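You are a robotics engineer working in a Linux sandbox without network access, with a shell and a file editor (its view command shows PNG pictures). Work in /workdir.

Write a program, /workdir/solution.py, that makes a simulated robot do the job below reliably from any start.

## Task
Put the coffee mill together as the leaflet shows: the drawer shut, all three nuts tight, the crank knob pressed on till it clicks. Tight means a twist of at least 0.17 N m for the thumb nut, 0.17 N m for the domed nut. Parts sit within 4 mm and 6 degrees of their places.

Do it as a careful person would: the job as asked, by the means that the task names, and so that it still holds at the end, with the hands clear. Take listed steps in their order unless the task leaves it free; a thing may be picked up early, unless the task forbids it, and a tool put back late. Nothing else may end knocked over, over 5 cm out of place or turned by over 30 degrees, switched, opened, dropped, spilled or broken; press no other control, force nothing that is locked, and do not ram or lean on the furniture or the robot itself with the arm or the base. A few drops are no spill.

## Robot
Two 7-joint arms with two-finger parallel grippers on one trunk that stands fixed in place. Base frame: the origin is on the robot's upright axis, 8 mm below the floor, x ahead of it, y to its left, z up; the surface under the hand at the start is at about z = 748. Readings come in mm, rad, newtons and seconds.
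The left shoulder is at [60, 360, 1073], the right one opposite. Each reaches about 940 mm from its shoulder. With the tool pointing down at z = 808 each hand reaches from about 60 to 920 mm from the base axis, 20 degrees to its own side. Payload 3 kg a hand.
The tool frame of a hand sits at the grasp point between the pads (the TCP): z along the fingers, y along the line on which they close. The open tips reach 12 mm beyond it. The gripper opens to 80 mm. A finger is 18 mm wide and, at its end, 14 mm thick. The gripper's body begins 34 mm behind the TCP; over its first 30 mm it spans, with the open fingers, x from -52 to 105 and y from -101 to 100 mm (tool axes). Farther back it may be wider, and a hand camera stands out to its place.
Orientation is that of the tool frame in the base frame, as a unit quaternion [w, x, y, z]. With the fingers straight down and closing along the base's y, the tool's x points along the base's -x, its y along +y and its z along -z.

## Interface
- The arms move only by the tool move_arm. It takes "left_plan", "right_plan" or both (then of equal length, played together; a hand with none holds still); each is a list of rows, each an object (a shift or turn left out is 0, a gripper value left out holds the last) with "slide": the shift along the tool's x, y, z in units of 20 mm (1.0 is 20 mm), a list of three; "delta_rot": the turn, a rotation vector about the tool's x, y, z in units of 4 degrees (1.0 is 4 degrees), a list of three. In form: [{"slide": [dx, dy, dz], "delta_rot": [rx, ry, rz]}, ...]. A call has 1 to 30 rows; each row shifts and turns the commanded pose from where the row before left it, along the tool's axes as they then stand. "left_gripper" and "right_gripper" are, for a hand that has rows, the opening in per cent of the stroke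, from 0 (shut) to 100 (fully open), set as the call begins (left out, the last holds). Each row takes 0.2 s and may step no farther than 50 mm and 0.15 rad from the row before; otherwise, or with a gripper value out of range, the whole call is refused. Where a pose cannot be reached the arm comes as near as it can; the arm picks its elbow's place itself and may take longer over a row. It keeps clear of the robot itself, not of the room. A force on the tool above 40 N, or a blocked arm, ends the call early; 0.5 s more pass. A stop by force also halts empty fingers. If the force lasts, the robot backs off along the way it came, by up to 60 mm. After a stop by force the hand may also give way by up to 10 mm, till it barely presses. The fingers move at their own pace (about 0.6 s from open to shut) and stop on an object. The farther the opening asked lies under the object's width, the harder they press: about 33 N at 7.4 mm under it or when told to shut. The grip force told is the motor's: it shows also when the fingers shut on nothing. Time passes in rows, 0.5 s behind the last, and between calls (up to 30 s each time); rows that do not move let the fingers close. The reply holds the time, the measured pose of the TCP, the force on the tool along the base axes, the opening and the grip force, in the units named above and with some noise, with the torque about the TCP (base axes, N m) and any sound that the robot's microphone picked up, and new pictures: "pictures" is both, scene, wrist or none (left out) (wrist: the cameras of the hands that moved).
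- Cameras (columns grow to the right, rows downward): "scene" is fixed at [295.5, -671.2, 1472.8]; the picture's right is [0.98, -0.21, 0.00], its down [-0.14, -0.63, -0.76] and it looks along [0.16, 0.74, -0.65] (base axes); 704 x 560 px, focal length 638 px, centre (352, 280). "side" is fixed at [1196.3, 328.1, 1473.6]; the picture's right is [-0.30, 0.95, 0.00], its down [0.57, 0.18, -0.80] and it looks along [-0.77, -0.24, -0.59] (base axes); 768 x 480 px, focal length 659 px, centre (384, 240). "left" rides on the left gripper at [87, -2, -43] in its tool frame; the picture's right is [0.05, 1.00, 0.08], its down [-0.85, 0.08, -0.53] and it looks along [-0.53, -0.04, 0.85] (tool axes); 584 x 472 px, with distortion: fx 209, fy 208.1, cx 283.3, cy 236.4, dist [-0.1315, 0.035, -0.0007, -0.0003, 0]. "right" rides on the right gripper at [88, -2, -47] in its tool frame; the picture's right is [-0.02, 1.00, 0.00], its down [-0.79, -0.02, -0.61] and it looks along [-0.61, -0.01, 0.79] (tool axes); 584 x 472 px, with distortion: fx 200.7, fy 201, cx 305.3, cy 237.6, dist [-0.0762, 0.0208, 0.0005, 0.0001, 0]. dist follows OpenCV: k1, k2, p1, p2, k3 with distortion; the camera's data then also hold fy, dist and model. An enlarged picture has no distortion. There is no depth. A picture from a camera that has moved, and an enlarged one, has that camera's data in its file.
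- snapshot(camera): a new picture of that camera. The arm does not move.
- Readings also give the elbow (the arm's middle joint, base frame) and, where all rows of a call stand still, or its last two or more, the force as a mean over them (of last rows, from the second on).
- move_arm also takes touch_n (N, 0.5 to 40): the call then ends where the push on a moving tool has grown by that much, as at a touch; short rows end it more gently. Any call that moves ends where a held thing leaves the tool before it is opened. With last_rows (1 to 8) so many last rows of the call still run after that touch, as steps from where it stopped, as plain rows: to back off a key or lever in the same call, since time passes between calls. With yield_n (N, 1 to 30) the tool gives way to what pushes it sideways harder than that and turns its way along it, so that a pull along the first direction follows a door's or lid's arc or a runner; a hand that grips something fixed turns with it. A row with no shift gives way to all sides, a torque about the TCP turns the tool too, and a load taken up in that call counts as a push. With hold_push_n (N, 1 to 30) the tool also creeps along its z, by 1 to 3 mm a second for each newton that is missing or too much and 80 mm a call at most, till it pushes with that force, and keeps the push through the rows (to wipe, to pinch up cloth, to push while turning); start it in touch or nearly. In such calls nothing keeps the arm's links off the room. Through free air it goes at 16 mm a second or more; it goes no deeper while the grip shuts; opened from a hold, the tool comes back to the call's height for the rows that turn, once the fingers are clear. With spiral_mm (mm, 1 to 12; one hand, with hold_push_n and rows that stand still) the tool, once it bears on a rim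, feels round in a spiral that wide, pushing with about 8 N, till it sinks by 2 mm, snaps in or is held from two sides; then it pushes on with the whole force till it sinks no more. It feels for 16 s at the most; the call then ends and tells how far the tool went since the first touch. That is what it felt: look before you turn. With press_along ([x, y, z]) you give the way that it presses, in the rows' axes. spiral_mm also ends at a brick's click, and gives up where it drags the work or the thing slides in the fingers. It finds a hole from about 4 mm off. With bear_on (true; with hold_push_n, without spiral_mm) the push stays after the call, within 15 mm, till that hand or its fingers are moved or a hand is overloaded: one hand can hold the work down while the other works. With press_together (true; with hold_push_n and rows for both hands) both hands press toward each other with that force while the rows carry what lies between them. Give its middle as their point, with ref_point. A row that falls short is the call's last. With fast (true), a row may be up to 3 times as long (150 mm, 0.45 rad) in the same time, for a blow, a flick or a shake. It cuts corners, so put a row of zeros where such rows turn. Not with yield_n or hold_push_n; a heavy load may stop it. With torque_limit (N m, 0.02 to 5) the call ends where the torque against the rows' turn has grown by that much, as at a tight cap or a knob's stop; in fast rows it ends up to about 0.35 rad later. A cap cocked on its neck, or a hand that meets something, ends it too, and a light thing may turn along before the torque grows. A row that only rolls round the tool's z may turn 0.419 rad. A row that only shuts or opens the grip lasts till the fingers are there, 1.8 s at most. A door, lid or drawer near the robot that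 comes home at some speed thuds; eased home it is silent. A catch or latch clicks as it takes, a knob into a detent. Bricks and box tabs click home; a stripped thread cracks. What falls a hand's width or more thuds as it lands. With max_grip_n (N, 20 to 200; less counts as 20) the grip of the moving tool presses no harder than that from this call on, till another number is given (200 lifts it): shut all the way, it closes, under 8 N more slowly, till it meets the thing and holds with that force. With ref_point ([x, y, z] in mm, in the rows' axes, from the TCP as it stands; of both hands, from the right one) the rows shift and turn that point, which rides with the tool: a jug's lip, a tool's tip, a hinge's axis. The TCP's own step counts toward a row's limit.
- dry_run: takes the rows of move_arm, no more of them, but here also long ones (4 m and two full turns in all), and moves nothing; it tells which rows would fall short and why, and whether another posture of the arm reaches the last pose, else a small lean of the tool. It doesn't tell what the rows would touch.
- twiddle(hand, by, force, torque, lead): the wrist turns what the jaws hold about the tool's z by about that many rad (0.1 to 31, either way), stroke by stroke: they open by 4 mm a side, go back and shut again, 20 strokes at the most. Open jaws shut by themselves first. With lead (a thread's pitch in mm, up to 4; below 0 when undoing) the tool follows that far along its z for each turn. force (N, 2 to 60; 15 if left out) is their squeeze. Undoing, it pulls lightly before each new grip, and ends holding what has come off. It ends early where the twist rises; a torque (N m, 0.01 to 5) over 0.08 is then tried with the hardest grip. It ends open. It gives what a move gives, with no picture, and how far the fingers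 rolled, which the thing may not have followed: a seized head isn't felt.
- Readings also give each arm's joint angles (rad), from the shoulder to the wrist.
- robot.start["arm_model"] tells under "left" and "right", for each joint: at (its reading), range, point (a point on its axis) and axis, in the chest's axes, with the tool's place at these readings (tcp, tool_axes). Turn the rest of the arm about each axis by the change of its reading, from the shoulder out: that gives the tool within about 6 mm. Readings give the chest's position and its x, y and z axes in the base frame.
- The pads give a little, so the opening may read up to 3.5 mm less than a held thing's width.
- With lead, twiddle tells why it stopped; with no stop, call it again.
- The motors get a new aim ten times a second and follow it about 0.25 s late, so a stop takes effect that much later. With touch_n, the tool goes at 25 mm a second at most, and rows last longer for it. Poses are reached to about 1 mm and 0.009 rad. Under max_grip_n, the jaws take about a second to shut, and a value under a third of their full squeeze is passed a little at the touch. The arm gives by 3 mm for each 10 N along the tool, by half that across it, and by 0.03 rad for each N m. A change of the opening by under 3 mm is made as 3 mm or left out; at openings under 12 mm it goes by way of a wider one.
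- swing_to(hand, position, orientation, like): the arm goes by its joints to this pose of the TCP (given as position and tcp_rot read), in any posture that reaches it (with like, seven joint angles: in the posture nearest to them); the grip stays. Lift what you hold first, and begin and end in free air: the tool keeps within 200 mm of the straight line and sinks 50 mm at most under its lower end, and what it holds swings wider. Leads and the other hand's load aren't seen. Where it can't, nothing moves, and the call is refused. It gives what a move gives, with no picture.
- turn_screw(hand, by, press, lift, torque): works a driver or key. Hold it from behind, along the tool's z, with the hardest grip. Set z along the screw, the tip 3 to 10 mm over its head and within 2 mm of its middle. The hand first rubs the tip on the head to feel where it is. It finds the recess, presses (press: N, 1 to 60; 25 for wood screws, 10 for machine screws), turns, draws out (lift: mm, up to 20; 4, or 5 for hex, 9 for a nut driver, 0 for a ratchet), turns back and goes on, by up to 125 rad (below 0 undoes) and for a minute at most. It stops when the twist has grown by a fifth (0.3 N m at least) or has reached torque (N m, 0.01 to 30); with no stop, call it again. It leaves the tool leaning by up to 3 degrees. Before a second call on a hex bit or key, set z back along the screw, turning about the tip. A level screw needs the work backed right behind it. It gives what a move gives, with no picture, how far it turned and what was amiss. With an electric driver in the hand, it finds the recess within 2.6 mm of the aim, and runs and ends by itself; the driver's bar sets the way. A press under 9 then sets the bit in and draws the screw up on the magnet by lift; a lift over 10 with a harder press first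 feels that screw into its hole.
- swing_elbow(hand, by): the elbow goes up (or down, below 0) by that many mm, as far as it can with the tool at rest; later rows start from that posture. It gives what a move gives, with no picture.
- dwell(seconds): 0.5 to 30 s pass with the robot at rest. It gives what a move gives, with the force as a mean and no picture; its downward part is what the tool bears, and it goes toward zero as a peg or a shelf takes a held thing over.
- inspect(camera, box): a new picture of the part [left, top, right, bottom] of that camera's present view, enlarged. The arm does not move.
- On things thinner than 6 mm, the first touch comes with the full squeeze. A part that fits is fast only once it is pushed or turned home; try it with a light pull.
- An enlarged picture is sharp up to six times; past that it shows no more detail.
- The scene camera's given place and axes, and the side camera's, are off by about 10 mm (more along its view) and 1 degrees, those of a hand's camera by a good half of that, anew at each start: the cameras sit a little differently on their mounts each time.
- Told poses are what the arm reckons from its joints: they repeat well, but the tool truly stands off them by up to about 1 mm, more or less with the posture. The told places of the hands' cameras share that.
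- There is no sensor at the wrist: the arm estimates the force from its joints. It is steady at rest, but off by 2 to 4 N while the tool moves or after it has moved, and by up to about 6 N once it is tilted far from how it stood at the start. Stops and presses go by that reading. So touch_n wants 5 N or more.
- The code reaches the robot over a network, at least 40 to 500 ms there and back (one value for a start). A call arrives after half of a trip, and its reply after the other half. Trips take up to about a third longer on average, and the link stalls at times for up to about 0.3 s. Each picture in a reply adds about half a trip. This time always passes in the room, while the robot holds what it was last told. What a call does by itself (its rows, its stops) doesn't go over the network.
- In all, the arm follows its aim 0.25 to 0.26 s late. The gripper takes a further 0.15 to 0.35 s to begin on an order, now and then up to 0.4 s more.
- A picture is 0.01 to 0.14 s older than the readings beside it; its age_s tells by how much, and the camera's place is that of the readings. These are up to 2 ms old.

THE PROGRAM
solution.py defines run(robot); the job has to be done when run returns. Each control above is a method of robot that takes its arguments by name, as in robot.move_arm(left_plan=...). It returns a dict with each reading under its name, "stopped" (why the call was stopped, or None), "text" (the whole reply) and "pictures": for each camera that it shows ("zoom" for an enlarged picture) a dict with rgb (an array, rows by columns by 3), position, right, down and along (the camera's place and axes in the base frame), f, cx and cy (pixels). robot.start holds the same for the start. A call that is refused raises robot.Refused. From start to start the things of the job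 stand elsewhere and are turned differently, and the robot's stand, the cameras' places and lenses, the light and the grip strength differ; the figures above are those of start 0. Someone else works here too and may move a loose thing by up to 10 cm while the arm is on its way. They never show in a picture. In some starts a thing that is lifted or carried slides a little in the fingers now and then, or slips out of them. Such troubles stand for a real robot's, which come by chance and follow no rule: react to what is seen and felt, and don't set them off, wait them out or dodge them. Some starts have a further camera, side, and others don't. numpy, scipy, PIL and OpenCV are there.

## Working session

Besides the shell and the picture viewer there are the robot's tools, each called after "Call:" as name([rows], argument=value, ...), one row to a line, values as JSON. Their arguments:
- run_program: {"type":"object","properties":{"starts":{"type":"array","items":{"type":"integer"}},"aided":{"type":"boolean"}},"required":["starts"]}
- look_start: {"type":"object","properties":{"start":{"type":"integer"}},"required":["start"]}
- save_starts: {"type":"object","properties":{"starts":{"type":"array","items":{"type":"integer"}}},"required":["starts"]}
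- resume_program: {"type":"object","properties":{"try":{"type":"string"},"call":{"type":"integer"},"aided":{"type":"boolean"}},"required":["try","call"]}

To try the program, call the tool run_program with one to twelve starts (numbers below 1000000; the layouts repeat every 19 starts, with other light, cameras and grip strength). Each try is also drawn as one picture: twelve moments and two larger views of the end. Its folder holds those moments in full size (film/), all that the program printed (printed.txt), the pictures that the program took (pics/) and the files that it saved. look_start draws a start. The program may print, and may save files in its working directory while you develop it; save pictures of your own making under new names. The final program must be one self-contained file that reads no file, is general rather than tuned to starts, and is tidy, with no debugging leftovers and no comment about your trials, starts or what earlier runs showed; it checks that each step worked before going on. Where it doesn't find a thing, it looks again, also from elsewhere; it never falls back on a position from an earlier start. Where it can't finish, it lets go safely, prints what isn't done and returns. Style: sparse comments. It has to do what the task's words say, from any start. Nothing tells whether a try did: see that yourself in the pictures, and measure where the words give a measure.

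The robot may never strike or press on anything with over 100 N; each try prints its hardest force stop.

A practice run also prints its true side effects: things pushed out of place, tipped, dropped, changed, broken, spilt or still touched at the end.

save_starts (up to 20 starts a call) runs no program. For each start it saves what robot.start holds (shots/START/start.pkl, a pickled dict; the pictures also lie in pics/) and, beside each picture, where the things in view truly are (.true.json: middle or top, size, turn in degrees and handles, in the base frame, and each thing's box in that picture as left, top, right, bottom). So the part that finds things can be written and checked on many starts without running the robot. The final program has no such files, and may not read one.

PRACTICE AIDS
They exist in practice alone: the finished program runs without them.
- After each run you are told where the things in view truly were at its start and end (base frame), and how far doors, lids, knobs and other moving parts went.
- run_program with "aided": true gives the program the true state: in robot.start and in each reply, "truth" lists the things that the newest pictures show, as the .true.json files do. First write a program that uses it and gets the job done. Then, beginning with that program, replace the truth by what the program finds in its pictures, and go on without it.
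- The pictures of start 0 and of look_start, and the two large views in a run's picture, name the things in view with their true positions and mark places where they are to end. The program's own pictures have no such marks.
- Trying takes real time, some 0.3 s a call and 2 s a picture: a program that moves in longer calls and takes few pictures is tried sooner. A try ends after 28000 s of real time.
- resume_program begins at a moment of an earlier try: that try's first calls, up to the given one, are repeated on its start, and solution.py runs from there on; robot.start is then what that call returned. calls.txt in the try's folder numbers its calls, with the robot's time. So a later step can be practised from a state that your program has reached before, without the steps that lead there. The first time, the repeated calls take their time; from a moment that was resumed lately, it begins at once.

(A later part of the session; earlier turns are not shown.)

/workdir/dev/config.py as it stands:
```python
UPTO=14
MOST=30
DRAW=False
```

View /workdir/v/a.png

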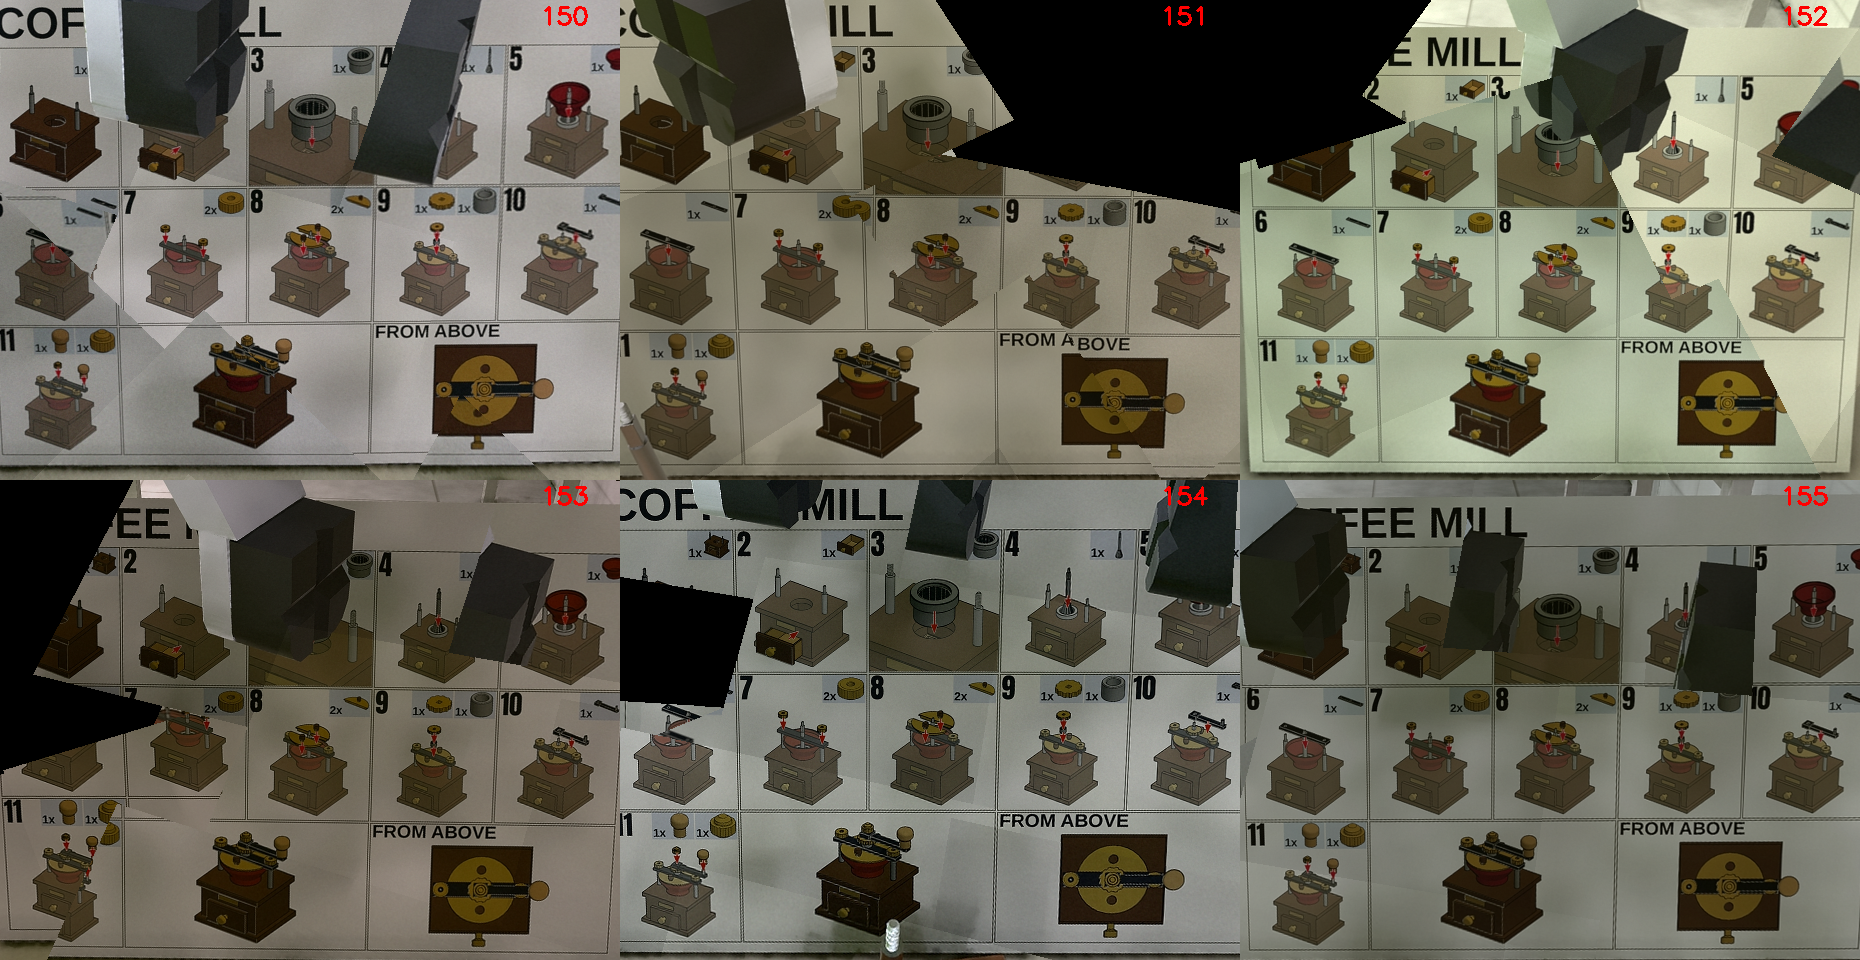

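View /workdir/v/b.png

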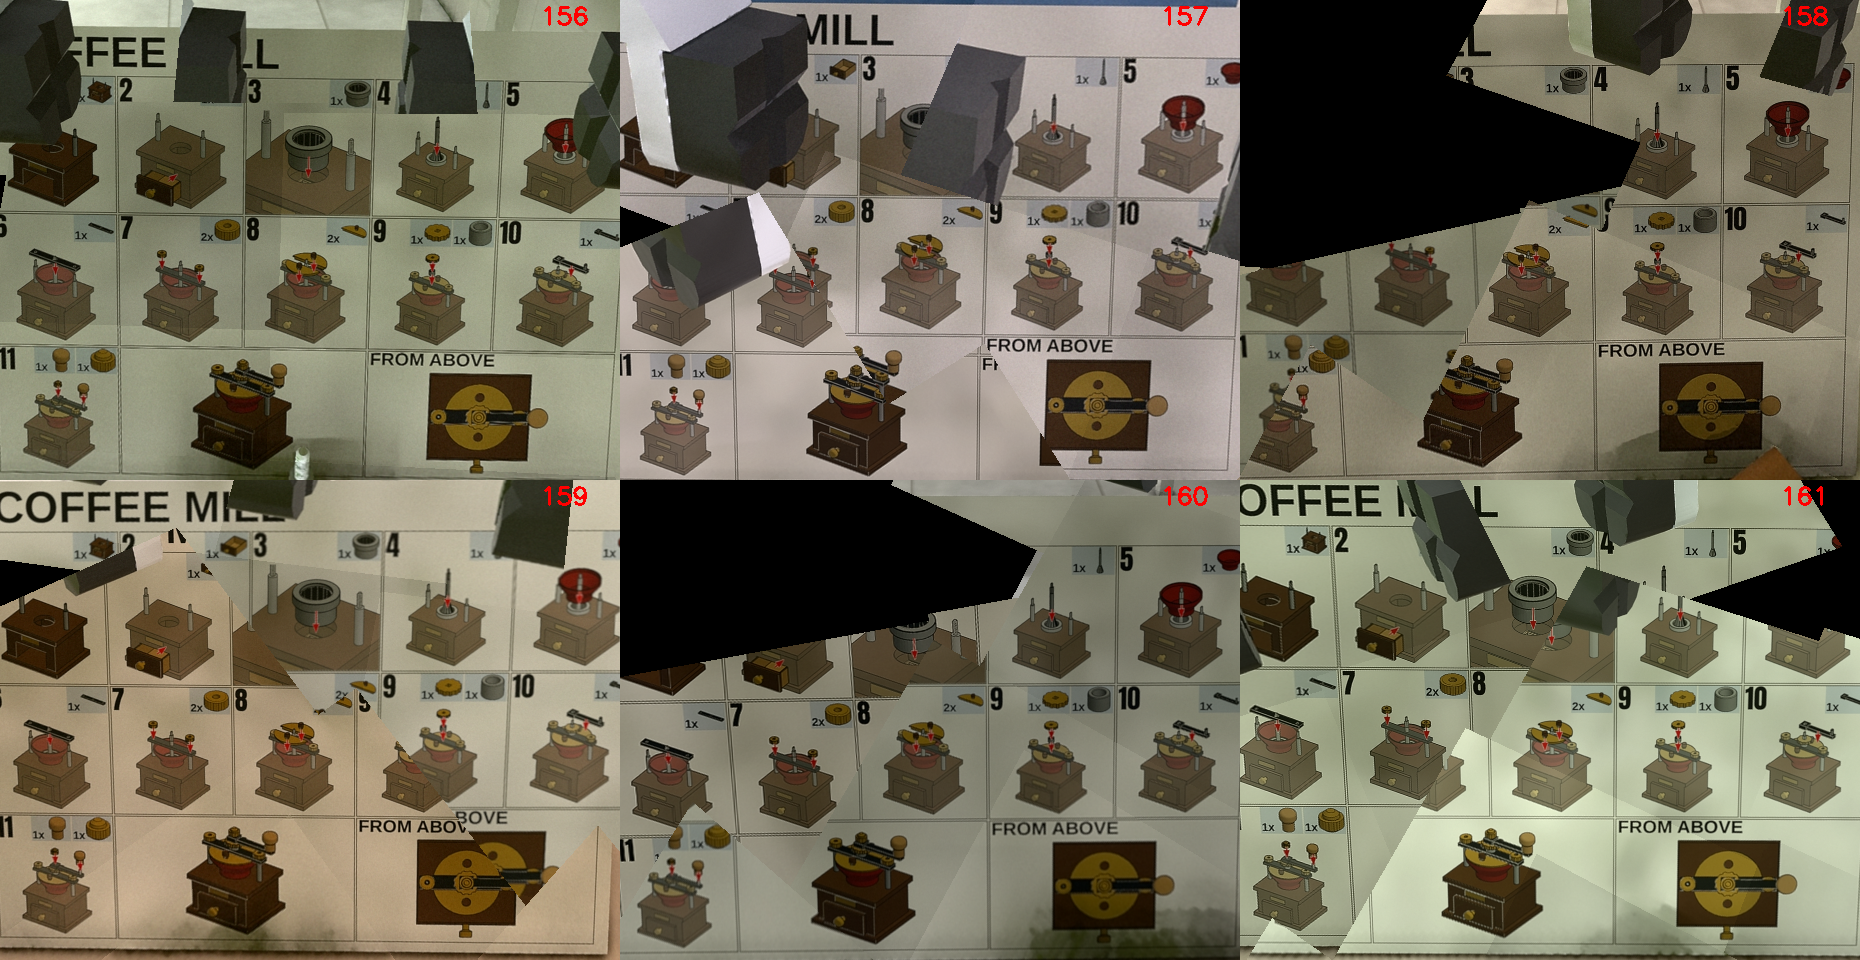

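Call:
run_program(starts=[162,163,164,165,166,167,168,169,170,171,172,173])

```text
start 162: the program ran to its end; ended at 1645 s after 796 calls; force stops 0; side effects: none; picture: runs/067_start162/film.png
truly, at the start (base frame, mm): 
truly, at the end (base frame, mm): mill case middle [611.0, 307.0, 818.0], turned -96.0 degrees; grounds drawer middle [590.0, 310.0, 773.0], turned -96.0 degrees; burr ring middle [611.0, 307.0, 828.0], turned -51.0 degrees; burr spindle middle [611.0, 308.0, 860.0], turned -100.0 degrees; bean hopper middle [611.0, 307.0, 855.0], turned -137.0 degrees; bridge bar middle [611.0, 307.0, 882.0], turned -96.0 degrees; half lid middle [642.0, 304.0, 884.0], turned -96.0 degrees; half lid middle [581.0, 310.0, 884.0], turned 84.0 degrees; spacer sleeve middle [611.0, 307.0, 892.0], turned 164.0 degrees; setting ring middle [611.0, 308.0, 903.0], turned 82.0 degrees; crank arm middle [608.0, 267.0, 919.0], turned -95.0 degrees; thumb nut middle [605.0, 250.0, 892.0], turned 41.0 degrees; thumb nut middle [617.0, 365.0, 892.0], turned -127.0 degrees; domed nut middle [611.0, 308.0, 927.0], turned -154.0 degrees; crank knob middle [604.0, 224.0, 934.0], turned 129.0 degrees
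the left arm stopped: the held thing left the tool; trying again
The mill is put together.

start 163: the program ran to its end; ended at 1524 s after 848 calls; force stops 0; side effects: none; picture: runs/067_start163/film.png
truly, at the start (base frame, mm): mill case middle [608.0, 129.0, 822.0], turned -65.0 degrees; grounds drawer middle [617.0, 444.0, 762.0], turned -167.0 degrees; burr ring middle [779.0, 169.0, 755.0], turned 173.0 degrees; burr spindle middle [803.0, 331.0, 811.0], turned -14.0 degrees; bean hopper middle [580.0, 277.0, 762.0], turned 74.0 degrees; bridge bar middle [664.0, -121.0, 755.0], turned 63.0 degrees; half lid middle [451.0, -315.0, 750.0], turned 177.0 degrees; half lid middle [730.0, -341.0, 750.0], turned -19.0 degrees; spacer sleeve middle [553.0, -106.0, 745.0], turned -16.0 degrees; setting ring middle [772.0, -113.0, 742.0], turned -87.0 degrees; crank arm middle [780.0, 12.0, 751.0], turned -4.0 degrees; thumb nut middle [750.0, 72.0, 745.0], turned 150.0 degrees; thumb nut middle [525.0, -47.0, 745.0], turned 87.0 degrees; domed nut middle [526.0, -206.0, 747.0], turned -96.0 degrees; crank knob middle [471.0, -77.0, 752.0], turned -126.0 degrees; parts rest middle [660.0, -114.0, 744.0], turned -91.0 degrees
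truly, at the end (base frame, mm): mill case middle [607.0, 129.0, 822.0], turned -65.0 degrees; grounds drawer middle [587.0, 120.0, 774.0], turned -65.0 degrees; burr ring middle [608.0, 128.0, 832.0], turned -150.0 degrees; burr spindle middle [607.0, 129.0, 867.0], turned -69.0 degrees; bean hopper middle [607.0, 129.0, 862.0], turned 53.0 degrees; bridge bar middle [608.0, 129.0, 891.0], turned 114.0 degrees; half lid middle [636.0, 143.0, 893.0], turned -66.0 degrees; half lid middle [577.0, 115.0, 893.0], turned 115.0 degrees; spacer sleeve middle [608.0, 129.0, 902.0], turned -41.0 degrees; setting ring middle [608.0, 129.0, 913.0], turned -68.0 degrees; crank arm middle [627.0, 90.0, 930.0], turned -64.0 degrees; thumb nut middle [582.0, 185.0, 901.0], turned 52.0 degrees; thumb nut middle [633.0, 73.0, 901.0], turned 109.0 degrees; domed nut middle [608.0, 129.0, 938.0], turned 87.0 degrees; crank knob middle [647.0, 49.0, 946.0], turned -84.0 degrees
the ring is not where it was; trying again
the knob is not where it was; trying again
The mill is put together.

start 164: the program ran to its end; ended at 1573 s after 837 calls; force stops 0; side effects: none; picture: runs/067_start164/film.png
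truly, at the start (base frame, mm): mill case middle [550.0, 185.0, 831.0], turned -87.0 degrees; grounds drawer middle [542.0, 532.0, 773.0], turned -9.0 degrees; burr ring middle [514.0, 414.0, 766.0], turned -89.0 degrees; burr spindle middle [682.0, 266.0, 820.0], turned -83.0 degrees; bean hopper middle [374.0, 242.0, 773.0], turned -25.0 degrees; bridge bar middle [620.0, -31.0, 767.0], turned -116.0 degrees; half lid middle [317.0, -182.0, 762.0], turned 162.0 degrees; half lid middle [462.0, -164.0, 762.0], turned -114.0 degrees; spacer sleeve middle [657.0, 95.0, 756.0], turned -15.0 degrees; setting ring middle [724.0, -166.0, 753.0], turned 10.0 degrees; crank arm middle [623.0, -166.0, 762.0], turned -55.0 degrees; thumb nut middle [374.0, -31.0, 756.0], turned 74.0 degrees; thumb nut middle [441.0, 94.0, 756.0], turned 145.0 degrees; domed nut middle [318.0, 77.0, 759.0], turned 68.0 degrees; crank knob middle [431.0, -2.0, 764.0], turned -79.0 degrees; parts rest middle [609.0, -23.0, 756.0], turned -98.0 degrees
truly, at the end (base frame, mm): mill case middle [550.0, 187.0, 831.0], turned -87.0 degrees; grounds drawer middle [529.0, 186.0, 785.0], turned -87.0 degrees; burr ring middle [551.0, 187.0, 841.0], turned -101.0 degrees; burr spindle middle [550.0, 187.0, 874.0], turned -86.0 degrees; bean hopper middle [551.0, 187.0, 869.0], turned -72.0 degrees; bridge bar middle [551.0, 187.0, 897.0], turned -87.0 degrees; half lid middle [583.0, 188.0, 899.0], turned -86.0 degrees; half lid middle [519.0, 185.0, 899.0], turned 93.0 degrees; spacer sleeve middle [550.0, 187.0, 908.0], turned -84.0 degrees; setting ring middle [550.0, 187.0, 919.0], turned 5.0 degrees; crank arm middle [554.0, 146.0, 935.0], turned -85.0 degrees; thumb nut middle [547.0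, 246.0, 908.0], turned -46.0 degrees; thumb nut middle [554.0, 127.0, 908.0], turned 42.0 degrees; domed nut middle [550.0, 187.0, 943.0], turned 115.0 degrees; crank knob middle [558.0, 101.0, 951.0], turned -130.0 degrees; spindle holder middle [596.0, 384.0, 761.0], turned 78.0 degrees
the ring did not go in; trying again
the lid is not where it was; trying again
The mill is put together.

start 165: the program ran to its end; ended at 1794 s after 1004 calls; force stops 0; side effects: none; picture: runs/067_start165/film.png
truly, at the start (base frame, mm): 
truly, at the end (base frame, mm): mill case middle [694.0, 368.0, 823.0], turned -58.0 degrees; grounds drawer middle [676.0, 356.0, 777.0], turned -58.0 degrees; burr ring middle [694.0, 367.0, 832.0], turned 47.0 degrees; burr spindle middle [694.0, 368.0, 865.0], turned 27.0 degrees; bean hopper middle [694.0, 367.0, 860.0], turned -45.0 degrees; bridge bar middle [694.0, 368.0, 888.0], turned -58.0 degrees; half lid middle [720.0, 383.0, 890.0], turned -58.0 degrees; half lid middle [668.0, 352.0, 890.0], turned 122.0 degrees; spacer sleeve middle [694.0, 368.0, 898.0], turned -44.0 degrees; setting ring middle [694.0, 368.0, 909.0], turned -150.0 degrees; crank arm middle [716.0, 333.0, 925.0], turned -57.0 degrees; thumb nut middle [725.0, 318.0, 898.0], turned 177.0 degrees; thumb nut middle [663.0, 417.0, 898.0], turned -155.0 degrees; domed nut middle [694.0, 368.0, 933.0], turned 173.0 degrees; crank knob middle [740.0, 297.0, 940.0], turned 125.0 degrees
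the left arm stopped: the held thing left the tool; trying again
the left arm stopped: the held thing left the tool; trying again
the bridge did not go in; trying again
The mill is put together.

start 166: the program ran to its end; ended at 1417 s after 684 calls; force stops 0; side effects: none; picture: runs/067_start166/film.png
truly, at the start (base frame, mm): mill case middle [628.0, 105.0, 817.0], turned 39.0 degrees; grounds drawer middle [555.0, 347.0, 757.0], turned -12.0 degrees; burr ring middle [696.0, 363.0, 750.0], turned 96.0 degrees; burr spindle middle [380.0, 267.0, 806.0], turned -179.0 degrees; bean hopper middle [457.0, 124.0, 757.0], turned -93.0 degrees; bridge bar middle [682.0, -81.0, 750.0], turned -89.0 degrees; half lid middle [539.0, -244.0, 745.0], turned 164.0 degrees; half lid middle [877.0, -125.0, 745.0], turned -41.0 degrees; spacer sleeve middle [803.0, -31.0, 740.0], turned 61.0 degrees; setting ring middle [455.0, -18.0, 737.0], turned -144.0 degrees; crank arm middle [520.0, -103.0, 746.0], turned 102.0 degrees; thumb nut middle [442.0, -122.0, 740.0], turned 23.0 degrees; thumb nut middle [726.0, -237.0, 740.0], turned 69.0 degrees; domed nut middle [643.0, -333.0, 743.0], turned 55.0 degrees; crank knob middle [777.0, -336.0, 747.0], turned 62.0 degrees; spindle holder middle [679.0, 278.0, 745.0], turned -84.0 degrees
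truly, at the end (base frame, mm): mill case middle [615.0, 106.0, 817.0], turned -81.0 degrees; grounds drawer middle [594.0, 101.0, 769.0], turned -81.0 degrees; burr ring middle [615.0, 105.0, 827.0], turned 85.0 degrees; burr spindle middle [615.0, 105.0, 862.0], turned -170.0 degrees; bean hopper middle [616.0, 105.0, 857.0], turned -98.0 degrees; bridge bar middle [615.0, 105.0, 886.0], turned -81.0 degrees; half lid middle [648.0, 110.0, 888.0], turned -81.0 degrees; half lid middle [583.0, 101.0, 888.0], turned 99.0 degrees; spacer sleeve middle [821.0, 24.0, 740.0], turned 162.0 degrees; setting ring middle [455.0, -18.0, 737.0], turned -144.0 degrees; crank arm middle [520.0, -103.0, 746.0], turned 102.0 degrees; thumb nut middle [625.0, 45.0, 896.0], turned -73.0 degrees; thumb nut middle [606.0, 166.0, 896.0], turned -6.0 degrees; domed nut middle [643.0, -333.0, 743.0], turned 55.0 degrees; crank knob middle [777.0, -336.0, 747.0], turned 62.0 degrees
the right arm stopped: the held thing left the tool; trying again
found no way to get at the sleeve; trying again
found no way to get at the sleeve; trying again
found no way to get at the sleeve; trying again
found no way to get at the sleeve; trying again
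found no way to get at the sleeve; trying again
found no way to get at the sleeve; trying again
found no way to get at the sleeve; trying again
found no way to get at the sleeve; trying again
found no way to get at the sleeve; trying again
Gave up: found no way to get at the sleeve. Not done: sleeve, setting ring, crank, domed nut, knob.

start 167: the program ran to its end; ended at 1640 s after 908 calls; force stops 0; side effects: none; picture: runs/067_start167/film.png
truly, at the start (base frame, mm): mill case middle [535.0, 180.0, 818.0], turned -66.0 degrees; grounds drawer middle [426.0, 335.0, 761.0], turned 79.0 degrees; burr ring middle [663.0, 472.0, 755.0], turned 140.0 degrees; burr spindle middle [665.0, 365.0, 807.0], turned 16.0 degrees; bean hopper middle [462.0, 465.0, 762.0], turned 102.0 degrees; bridge bar middle [637.0, 38.0, 756.0], turned -78.0 degrees; half lid middle [595.0, -167.0, 750.0], turned -124.0 degrees; half lid middle [448.0, -97.0, 750.0], turned 137.0 degrees; spacer sleeve middle [659.0, 210.0, 745.0], turned -33.0 degrees; setting ring middle [391.0, 86.0, 742.0], turned 130.0 degrees; crank arm middle [736.0, -155.0, 751.0], turned -61.0 degrees; thumb nut middle [444.0, 117.0, 745.0], turned -115.0 degrees; thumb nut middle [481.0, 35.0, 745.0], turned -107.0 degrees; domed nut middle [707.0, -189.0, 748.0], turned 127.0 degrees; crank knob middle [348.0, -8.0, 752.0], turned -47.0 degrees; spindle holder middle [543.0, 389.0, 750.0], turned -46.0 degrees
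truly, at the end (base frame, mm): mill case middle [533.0, 220.0, 818.0], turned -81.0 degrees; grounds drawer middle [512.0, 217.0, 773.0], turned -81.0 degrees; burr ring middle [532.0, 220.0, 827.0], turned 123.0 degrees; burr spindle middle [533.0, 220.0, 859.0], turned 5.0 degrees; bean hopper middle [533.0, 220.0, 854.0], turned 52.0 degrees; bridge bar middle [533.0, 220.0, 881.0], turned -81.0 degrees; half lid middle [502.0, 216.0, 883.0], turned 98.0 degrees; half lid middle [563.0, 224.0, 883.0], turned -81.0 degrees; spacer sleeve middle [533.0, 219.0, 891.0], turned 18.0 degrees; setting ring middle [534.0, 220.0, 902.0], turned -174.0 degrees; crank arm middle [540.0, 180.0, 918.0], turned -80.0 degrees; thumb nut middle [524.0, 276.0, 891.0], turned -4.0 degrees; thumb nut middle [542.0, 163.0, 891.0], turned -19.0 degrees; domed nut middle [533.0, 220.0, 926.0], turned 65.0 degrees; crank knob middle [548.0, 138.0, 933.0], turned -124.0 degrees; spindle holder middle [543.0, 389.0, 750.0], turned -46.0 degrees
the left arm stopped: the held thing left the tool; trying again
the right arm stopped: the arm was blocked; trying again
the right arm stopped: the held thing left the tool; trying again
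The mill is put together.

start 168: the program ran to its end; ended at 1313 s after 722 calls; force stops 0; side effects: none; picture: runs/067_start168/film.png
truly, at the start (base frame, mm): mill case middle [620.0, 184.0, 817.0], turned -76.0 degrees; grounds drawer middle [474.0, 303.0, 758.0], turned -95.0 degrees; burr ring middle [684.0, 497.0, 751.0], turned 104.0 degrees; burr spindle middle [495.0, 168.0, 805.0], turned 82.0 degrees; bean hopper middle [549.0, 481.0, 759.0], turned 118.0 degrees; bridge bar middle [672.0, -37.0, 752.0], turned -50.0 degrees; half lid middle [512.0, -148.0, 747.0], turned -166.0 degrees; half lid middle [615.0, -210.0, 747.0], turned -12.0 degrees; spacer sleeve middle [618.0, 299.0, 741.0], turned 168.0 degrees; setting ring middle [788.0, -116.0, 739.0], turned 152.0 degrees; crank arm middle [473.0, 20.0, 747.0], turned 96.0 degrees; thumb nut middle [522.0, 28.0, 741.0], turned -145.0 degrees; thumb nut middle [405.0, 191.0, 741.0], turned 177.0 degrees; domed nut middle [499.0, 79.0, 744.0], turned -121.0 degrees; crank knob middle [659.0, 76.0, 749.0], turned 12.0 degrees; parts rest middle [660.0, -43.0, 742.0], turned -55.0 degrees
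truly, at the end (base frame, mm): mill case middle [561.0, 183.0, 817.0], turned -121.0 degrees; grounds drawer middle [543.0, 194.0, 770.0], turned -121.0 degrees; burr ring middle [561.0, 182.0, 826.0], turned 58.0 degrees; burr spindle middle [562.0, 183.0, 860.0], turned 149.0 degrees; bean hopper middle [561.0, 183.0, 855.0], turned 134.0 degrees; bridge bar middle [490.0, 400.0, 739.0], turned -30.0 degrees; half lid middle [512.0, -148.0, 747.0], turned -166.0 degrees; half lid middle [615.0, -210.0, 747.0], turned -12.0 degrees; spacer sleeve middle [618.0, 299.0, 741.0], turned 168.0 degrees; setting ring middle [788.0, -116.0, 739.0], turned 152.0 degrees; crank arm middle [473.0, 20.0, 747.0], turned 96.0 degrees; thumb nut middle [522.0, 28.0, 741.0], turned -145.0 degrees; thumb nut middle [405.0, 191.0, 741.0], turned 177.0 degrees; domed nut middle [707.0, -165.0, 744.0], turned -106.0 degrees; crank knob middle [661.0, 69.0, 749.0], turned -51.0 degrees
the bridge did not go in; trying again
the bridge did not go in; trying again
the bridge did not go in; trying again
found no way to take the bridge; trying again
found no way to take the bridge; trying again
found no way to take the bridge; trying again
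found no way to take the bridge; trying again
found no way to take the bridge; trying again
found no way to take the bridge; trying again
found no way to take the bridge; trying again
Gave up: found no way to take the bridge. Not done: bridge, thumb nut, thumb nut, lid, lid, sleeve, setting ring, crank, domed nut, knob.

start 169: the program ran to its end; ended at 1616 s after 929 calls; force stops 0; side effects: none; picture: runs/067_start169/film.png
truly, at the start (base frame, mm): mill case middle [483.0, 63.0, 832.0], turned -108.0 degrees; grounds drawer middle [479.0, 256.0, 772.0], turned 148.0 degrees; burr ring middle [595.0, 352.0, 765.0], turned 69.0 degrees; burr spindle middle [768.0, 278.0, 821.0], turned -161.0 degrees; bean hopper middle [457.0, 473.0, 773.0], turned -130.0 degrees; bridge bar middle [597.0, -126.0, 766.0], turned 76.0 degrees; half lid middle [531.0, -330.0, 761.0], turned 162.0 degrees; half lid middle [316.0, -184.0, 761.0], turned -15.0 degrees; spacer sleeve middle [350.0, 165.0, 755.0], turned -166.0 degrees; setting ring middle [397.0, -91.0, 752.0], turned 116.0 degrees; crank arm middle [654.0, 12.0, 761.0], turned -104.0 degrees; thumb nut middle [459.0, -239.0, 755.0], turned 61.0 degrees; thumb nut middle [419.0, -195.0, 755.0], turned -80.0 degrees; domed nut middle [682.0, -153.0, 758.0], turned 21.0 degrees; crank knob middle [356.0, -275.0, 763.0], turned 115.0 degrees; spindle holder middle [644.0, 266.0, 760.0], turned -134.0 degrees
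truly, at the end (base frame, mm): mill case middle [484.0, 61.0, 832.0], turned -152.0 degrees; grounds drawer middle [474.0, 80.0, 784.0], turned -152.0 degrees; burr ring middle [485.0, 60.0, 842.0], turned 6.0 degrees; burr spindle middle [485.0, 61.0, 877.0], turned -155.0 degrees; bean hopper middle [485.0, 61.0, 871.0], turned -149.0 degrees; bridge bar middle [485.0, 61.0, 900.0], turned 28.0 degrees; half lid middle [470.0, 90.0, 902.0], turned 28.0 degrees; half lid middle [500.0, 32.0, 902.0], turned -153.0 degrees; spacer sleeve middle [485.0, 60.0, 911.0], turned 164.0 degrees; setting ring middle [485.0, 60.0, 922.0], turned 116.0 degrees; crank arm middle [447.0, 40.0, 939.0], turned -151.0 degrees; thumb nut middle [539.0, 89.0, 911.0], turned 19.0 degrees; thumb nut middle [430.0, 33.0, 911.0], turned -137.0 degrees; domed nut middle [485.0, 61.0, 947.0], turned -51.0 degrees; crank knob middle [407.0, 17.0, 955.0], turned -51.0 degrees
the bridge did not go in; trying again
The mill is put together.

start 170: the program ran to its end; ended at 1764 s after 896 calls; force stops 0; side effects: none; picture: runs/067_start170/film.png
truly, at the start (base frame, mm): mill case middle [558.0, -43.0, 823.0], turned -99.0 degrees; grounds drawer middle [521.0, 179.0, 767.0], turned -8.0 degrees; burr ring middle [682.0, 195.0, 760.0], turned -99.0 degrees; burr spindle middle [787.0, 26.0, 812.0], turned -91.0 degrees; bean hopper middle [646.0, 347.0, 767.0], turned 69.0 degrees; bridge bar middle [586.0, -279.0, 761.0], turned -129.0 degrees; half lid middle [388.0, -25.0, 755.0], turned 16.0 degrees; half lid middle [472.0, -422.0, 755.0], turned -76.0 degrees; spacer sleeve middle [346.0, -296.0, 750.0], turned 128.0 degrees; setting ring middle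 [713.0, -62.0, 747.0], turned -38.0 degrees; crank arm middle [697.0, -172.0, 756.0], turned 170.0 degrees; thumb nut middle [348.0, -180.0, 750.0], turned -75.0 degrees; thumb nut middle [401.0, 113.0, 750.0], turned -111.0 degrees; domed nut middle [682.0, -348.0, 753.0], turned -43.0 degrees; crank knob middle [332.0, -130.0, 757.0], turned 171.0 degrees; parts rest middle [566.0, -263.0, 750.0], turned -129.0 degrees
truly, at the end (base frame, mm): mill case middle [559.0, -43.0, 823.0], turned -100.0 degrees; grounds drawer middle [539.0, -40.0, 778.0], turned -99.0 degrees; burr ring middle [559.0, -43.0, 833.0], turned -113.0 degrees; burr spindle middle [559.0, -43.0, 865.0], turned 167.0 degrees; bean hopper middle [560.0, -43.0, 860.0], turned 29.0 degrees; bridge bar middle [560.0, -43.0, 888.0], turned -99.0 degrees; half lid middle [530.0, -38.0, 890.0], turned 81.0 degrees; half lid middle [590.0, -48.0, 890.0], turned -99.0 degrees; spacer sleeve middle [559.0, -43.0, 898.0], turned -134.0 degrees; setting ring middle [560.0, -43.0, 909.0], turned 78.0 degrees; crank arm middle [554.0, -84.0, 925.0], turned -98.0 degrees; thumb nut middle [569.0, 14.0, 898.0], turned -166.0 degrees; thumb nut middle [550.0, -100.0, 898.0], turned 124.0 degrees; domed nut middle [559.0, -43.0, 932.0], turned 69.0 degrees; crank knob middle [548.0, -127.0, 939.0], turned -142.0 degrees; parts rest middle [566.0, -263.0, 750.0], turned -129.0 degrees
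the right arm stopped: the held thing left the tool; trying again
The mill is put together.

start 171: the program ran to its end; ended at 2083 s after 995 calls; force stops 0; side effects: none; picture: runs/067_start171/film.png
truly, at the start (base frame, mm): mill case middle [518.0, 129.0, 829.0], turned -87.0 degrees; grounds drawer middle [349.0, 480.0, 771.0], turned 56.0 degrees; burr ring middle [494.0, 494.0, 764.0], turned -21.0 degrees; burr spindle middle [474.0, 357.0, 818.0], turned 75.0 degrees; bean hopper middle [331.0, 234.0, 771.0], turned -78.0 degrees; bridge bar middle [586.0, -109.0, 765.0], turned -116.0 degrees; half lid middle [371.0, -138.0, 760.0], turned -104.0 degrees; half lid middle [730.0, -178.0, 760.0], turned -74.0 degrees; spacer sleeve middle [336.0, -11.0, 754.0], turned 142.0 degrees; setting ring middle [647.0, 134.0, 752.0], turned -1.0 degrees; crank arm middle [301.0, 41.0, 760.0], turned -98.0 degrees; thumb nut middle [667.0, 73.0, 754.0], turned 68.0 degrees; thumb nut middle [616.0, -193.0, 754.0], turned 39.0 degrees; domed nut middle [666.0, -218.0, 757.0], turned 74.0 degrees; crank knob middle [476.0, -273.0, 762.0], turned -137.0 degrees; parts rest middle [563.0, -98.0, 754.0], turned -116.0 degrees
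truly, at the end (base frame, mm): mill case middle [534.0, 126.0, 829.0], turned -72.0 degrees; grounds drawer middle [514.0, 120.0, 783.0], turned -72.0 degrees; burr ring middle [534.0, 127.0, 838.0], turned -34.0 degrees; burr spindle middle [534.0, 127.0, 872.0], turned 14.0 degrees; bean hopper middle [533.0, 127.0, 867.0], turned -91.0 degrees; bridge bar middle [534.0, 127.0, 895.0], turned -72.0 degrees; half lid middle [563.0, 137.0, 897.0], turned -73.0 degrees; half lid middle [505.0, 117.0, 897.0], turned 107.0 degrees; spacer sleeve middle [535.0, 127.0, 905.0], turned 68.0 degrees; setting ring middle [535.0, 127.0, 916.0], turned 16.0 degrees; crank arm middle [548.0, 88.0, 932.0], turned -70.0 degrees; thumb nut middle [553.0, 70.0, 905.0], turned 9.0 degrees; thumb nut middle [516.0, 183.0, 905.0], turned 62.0 degrees; domed nut middle [534.0, 127.0, 940.0], turned -100.0 degrees; crank knob middle [563.0, 46.0, 948.0], turned -102.0 degrees; spindle holder middle [489.0, 286.0, 759.0], turned -61.0 degrees
the bridge did not go in; trying again
the right arm stopped: the held thing left the tool; trying again
the right arm stopped: the held thing left the tool; trying again
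The mill is put together.

start 172: the program ran to its end; ended at 1537 s after 834 calls; force stops 0; side effects: none; picture: runs/067_start172/film.png
truly, at the start (base frame, mm): mill case middle [610.0, 125.0, 822.0], turned -95.0 degrees; grounds drawer middle [584.0, 478.0, 766.0], turned -170.0 degrees; burr ring middle [789.0, 188.0, 759.0], turned -124.0 degrees; burr spindle middle [560.0, 317.0, 811.0], turned 86.0 degrees; bean hopper middle [445.0, 126.0, 766.0], turned -29.0 degrees; bridge bar middle [718.0, -79.0, 760.0], turned -87.0 degrees; half lid middle [542.0, -227.0, 755.0], turned 30.0 degrees; half lid middle [477.0, -8.0, 755.0], turned 3.0 degrees; spacer sleeve middle [771.0, 118.0, 749.0], turned -163.0 degrees; setting ring middle [461.0, -62.0, 747.0], turned 29.0 degrees; crank arm middle [779.0, -23.0, 755.0], turned -58.0 degrees; thumb nut middle [565.0, -37.0, 749.0], turned 109.0 degrees; thumb nut middle [426.0, 237.0, 749.0], turned 125.0 degrees; domed nut middle [716.0, -251.0, 752.0], turned -141.0 degrees; crank knob middle [457.0, -261.0, 757.0], turned -90.0 degrees; spindle holder middle [641.0, 341.0, 754.0], turned -127.0 degrees
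truly, at the end (base frame, mm): mill case middle [612.0, 126.0, 822.0], turned -96.0 degrees; grounds drawer middle [592.0, 128.0, 777.0], turned -96.0 degrees; burr ring middle [613.0, 126.0, 831.0], turned -140.0 degrees; burr spindle middle [612.0, 126.0, 863.0], turned 80.0 degrees; bean hopper middle [613.0, 126.0, 858.0], turned -2.0 degrees; bridge bar middle [612.0, 126.0, 885.0], turned -95.0 degrees; half lid middle [643.0, 123.0, 887.0], turned -96.0 degrees; half lid middle [583.0, 129.0, 887.0], turned 85.0 degrees; spacer sleeve middle [612.0, 126.0, 895.0], turned 133.0 degrees; setting ring middle [613.0, 126.0, 906.0], turned 82.0 degrees; crank arm middle [609.0, 86.0, 922.0], turned -94.0 degrees; thumb nut middle [618.0, 183.0, 895.0], turned -151.0 degrees; thumb nut middle [607.0, 69.0, 895.0], turned -146.0 degrees; domed nut middle [612.0, 126.0, 929.0], turned -152.0 degrees; crank knob middle [606.0, 43.0, 937.0], turned -97.0 degrees
the right arm stopped: the arm was blocked; trying again
The mill is put together.

start 173: the program ran to its end; ended at 1435 s after 841 calls; force stops 0; side effects: none; picture: runs/067_start173/film.png
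truly, at the start (base frame, mm): mill case middle [587.0, 279.0, 817.0], turned 17.0 degrees; grounds drawer middle [388.0, 633.0, 757.0], turned 137.0 degrees; burr ring middle [619.0, 422.0, 750.0], turned -173.0 degrees; burr spindle middle [583.0, 497.0, 806.0], turned 70.0 degrees; bean hopper middle [303.0, 387.0, 758.0], turned 23.0 degrees; bridge bar middle [615.0, -17.0, 751.0], turned -90.0 degrees; half lid middle [350.0, -90.0, 746.0], turned 45.0 degrees; half lid middle [422.0, 60.0, 746.0], turned -24.0 degrees; spacer sleeve middle [321.0, 90.0, 740.0], turned 125.0 degrees; setting ring middle [373.0, 276.0, 737.0], turned -105.0 degrees; crank arm middle [606.0, -191.0, 746.0], turned -116.0 degrees; thumb nut middle [439.0, 199.0, 740.0], turned -102.0 degrees; thumb nut middle [324.0, -2.0, 740.0], turned -59.0 degrees; domed nut middle [363.0, 184.0, 743.0], turned 23.0 degrees; crank knob middle [617.0, 154.0, 748.0], turned -8.0 degrees; spindle holder middle [506.0, 453.0, 745.0], turned -30.0 degrees
truly, at the end (base frame, mm): mill case middle [587.0, 281.0, 817.0], turned -29.0 degrees; grounds drawer middle [576.0, 262.0, 769.0], turned -29.0 degrees; burr ring middle [587.0, 280.0, 827.0], turned -142.0 degrees; burr spindle middle [587.0, 281.0, 862.0], turned 56.0 degrees; bean hopper middle [587.0, 280.0, 857.0], turned 70.0 degrees; bridge bar middle [587.0, 281.0, 886.0], turned -29.0 degrees; half lid middle [572.0, 252.0, 888.0], turned 151.0 degrees; half lid middle [602.0, 309.0, 888.0], turned -29.0 degrees; spacer sleeve middle [587.0, 281.0, 896.0], turned 119.0 degrees; setting ring middle [587.0, 281.0, 908.0], turned -122.0 degrees; crank arm middle [624.0, 260.0, 925.0], turned -29.0 degrees; thumb nut middle [641.0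, 251.0, 896.0], turned -168.0 degrees; thumb nut middle [533.0, 310.0, 896.0], turned -121.0 degrees; domed nut middle [587.0, 281.0, 933.0], turned 141.0 degrees; crank knob middle [665.0, 238.0, 941.0], turned 129.0 degrees; spindle holder middle [506.0, 453.0, 745.0], turned -30.0 degrees
the setting ring is not where it was; trying again
The mill is put together.
```

```bash
cd /workdir; cp solution.py /tmp/final_2.py; for s in 167 172; do echo == $s; grep -n -B7 -A5 "blocked" runs/067_start$s/calls.txt | cut -c1-260; done; head -3 runs/067_start168/calls.txt | cut -c1-200; cat dev/replay.py | cut -c1-200
```

```text
== 167
== 172
1 1.1 s move_arm
2 2.6 s move_arm
3 4.1 s move_arm
# replay.py RUN_startS : rebuilds the survey's state from a final-build run's pictures
exec(open('/workdir/dev/off.py').read())
name=sys.argv[1]; P=runpics(name); it=iter(P.items()); r=Counted(Fake(int(name.split('start')[1])))
def rows(self,rows,grip=None,**o):
    self.told=inv(self.drift)@self.aim@inv(self.offset); self.stopped=None; self.text=''
    if grip is not None: self.width=grip
def look(self,points):
    n,f=next(it); r.n=n; p=pic(f); T=camera_pose(p)@inv(self.bracket)
    if norm((T-self.told)[:3,3])>15: print('DIVERGED',n,T[:3,3],self.told[:3,3])
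    self.told=T; return self.view(p,self.told,self.width)
Arm.rows=rows; Arm.look=look; Arm.raise_elbow=lambda s:None; Arm.tangled=lambda s:False
B=Job(r); B.survey(); os.chdir('/workdir/runs/'+name); save(B,'survey')
```

View /workdir/runs/067_start168/film.png

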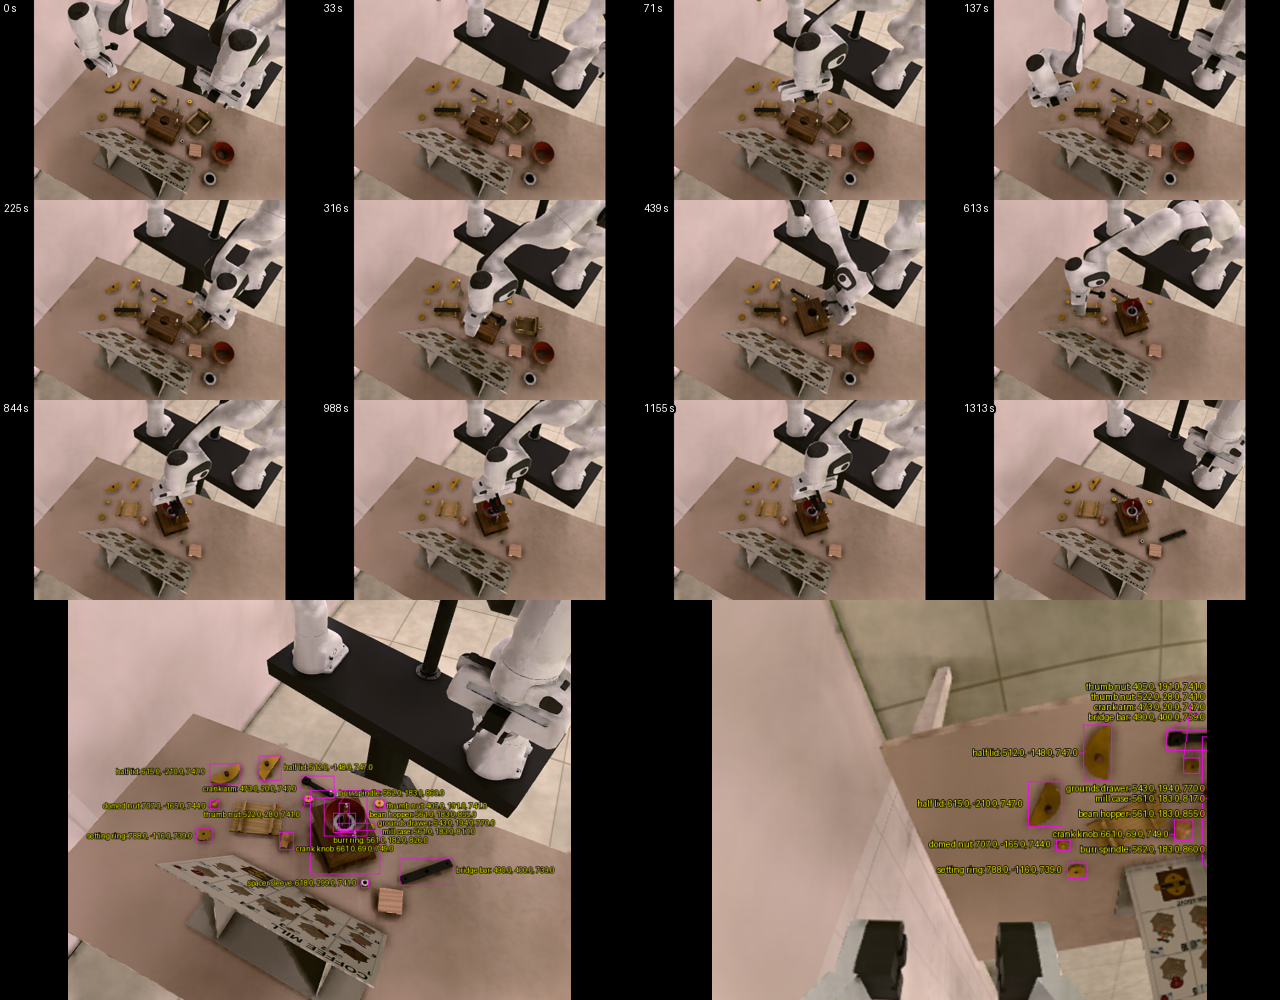

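```bash
cd /workdir && printf 'UPTO=14\nMOST=5\nDRAW=True\n' > dev/config.py; dev/mk.sh; grep -n "DEV" src/h_fit.py | cut -c1-220; cat dev/trace.py | cut -c1-240; grep -n inspect runs/067_start168/calls.txt | awk '$2>620 && $2<900 {printf "%s@%s ", $1,$2}'
```

```text
2729 lines
46:        print('  host', ps(inv(self.case.T) @ host.T), apply(inv(self.case.T) @ host.T, [0, 0, 140]), [(round(yaw_of(T)), round(float(q), 2)) for T, q in fits], true('spindle'))  #DEV
109:            print('  down to', round(edge, 2), aside(), arm.force, now())  #DEV
120:                print('    peck', round(edge - left(), 2), offset, aside(), twist, arm.force)  #DEV
141:            print('  in hole', apply(inv(arm.T @ arm.hold) @ spindle.T, shoulder), apply(inv(self.case.T) @ spindle.T, shoulder))  #DEV
162:            print('  down to', round(left, 2), side @ back, inv(arm.T)[:3, :3] @ (arm.T @ arm.hold - path(left))[:3, 3], arm.force, now())  #DEV
186:            print('  drawer in', round(deep(), 1), arm.force)  #DEV
211:        print('  over', thing.kind, ps(inv(self.case.T) @ thing.T), [round(float(q), 2) for _, q in fits], true(thing.kind, self, thing))  #DEV
244:        print(' mounted', thing.kind, np.array(self.off_seat(thing, fitting)), now())  #DEV
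279:        print('  pushed', ps(inv(tool(0)) @ arm.T), arm.force)  #DEV
291:        print('  drawer at', ps(inv(self.case.T) @ drawer.T), round(quality, 2), true('drawer', self, drawer))  #DEV
298:        print('  knob width', arm.width)  #DEV
319:        print('  come over', ps(inv(self.case.T) @ thing.T), round(quality, 2))  #DEV
340:            print('   stroke', round(first - yaw), round(height, 1), arm.width, arm.force, arm.torque[2], bool(stopped))  #DEV
379:            print('  post', other.miss(self.post(self.case.T, yaw)), other.force)  #DEV
408:        print('  crank', ps(inv(self.case.T) @ T), round(quality, 2), true('crank'), true('spindle'), true('setting ring'), true('case'))  #DEV
442:            print('  pressed', force, (arm.T - home)[:3, 3], arm.force)  #DEV


import pickle, os, time
TR = dict(n=0, truth={}, pics=[], draw=True)
np.set_printoptions(precision=2, suppress=True, linewidth=200)
def draw(view, solids, others=(), gam=0.6, cols=((255, 0, 0), (0, 200, 0), (255, 0, 255), (0, 0, 255)), im=None):
    if im is None: im = np.ascontiguousarray((255 * (view.rgb[..., ::-1] / 255.) ** gam).astype(np.uint8))
    for i, (m, T) in enumerate(solids):
        P, _ = outline(m, T, view, list(others) + view.blockers, spacing=4, most=2000)
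        for u in view.project(apply(T, P)): cv2.circle(im, tuple((u * 16).round().astype(int)), 9, cols[i % len(cols)], -1, cv2.LINE_AA, 4)
    return im
def trace_fit(mesh, T0, T, views, others, q):
    if not TR['draw']: return
    os.makedirs('fit', exist_ok=True)
    for v in views[-1:]:
        im = np.ascontiguousarray(draw(v, [(mesh, T)], others)[::-1, ::-1]); TR['n'] += 1
        cv2.putText(im, f"{TR['n']} q{q:.2f} {T[:3,3]-T0[:3,3]} {np.degrees(rotvec(T[:3,:3]@T0[:3,:3].T))}", (4, 16), 0, .5, (0, 0, 255), 1, cv2.LINE_AA)
        cv2.imwrite(f"fit/{getattr(TR.get('robot'),'n',0):04d}_{TR['n']%100:02d}.jpg", im)
def now(): return f"t={TR.get('t',0):.0f} n={getattr(TR.get('robot'),'n',0)}"
def trace_reply(arm, r):
    TR['t'] = r['t']
    extra = [l for l in r['text'].split('\n') if l and not l.startswith(('left_', 'right_', 'chest', 't:', 'truth', 'stops so far', 'left joints allow', 'right joints allow')) and 'changed by as much as was asked' not in l]
    if extra: print('   >', r['t'], arm.side, ' | '.join(extra)[:400])
def trace_picture(arm, r):
    for t in r.get('truth') or []: TR['truth'].setdefault(t['name'], []).append(t)
    TR['last'] = r.get('truth')
def ps(T): return f"{T[:3,3]} yaw {yaw_of(T):.1f} tilt {angle(T[:3,2],EZ):.1f}"
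316:316@632.1 317:317@632.6 318:318@633.2 320:320@635.7 321:321@636.5 329:329@654.4 336:336@665.8 343:343@677.1 351:351@690.0 358:358@701.6 366:366@714.2 374:374@727.4 382:382@739.8 390:390@752.4 398:398@764.8 406:406@777.2 413:413@788.6 421:421@801.2 429:429@813.8 436:436@828.4 437:437@829.0 438:438@829.5 440:440@832.0 441:441@832.9 449:449@850.5 457:457@863.1 465:465@875.6 473:473@888.2 
```

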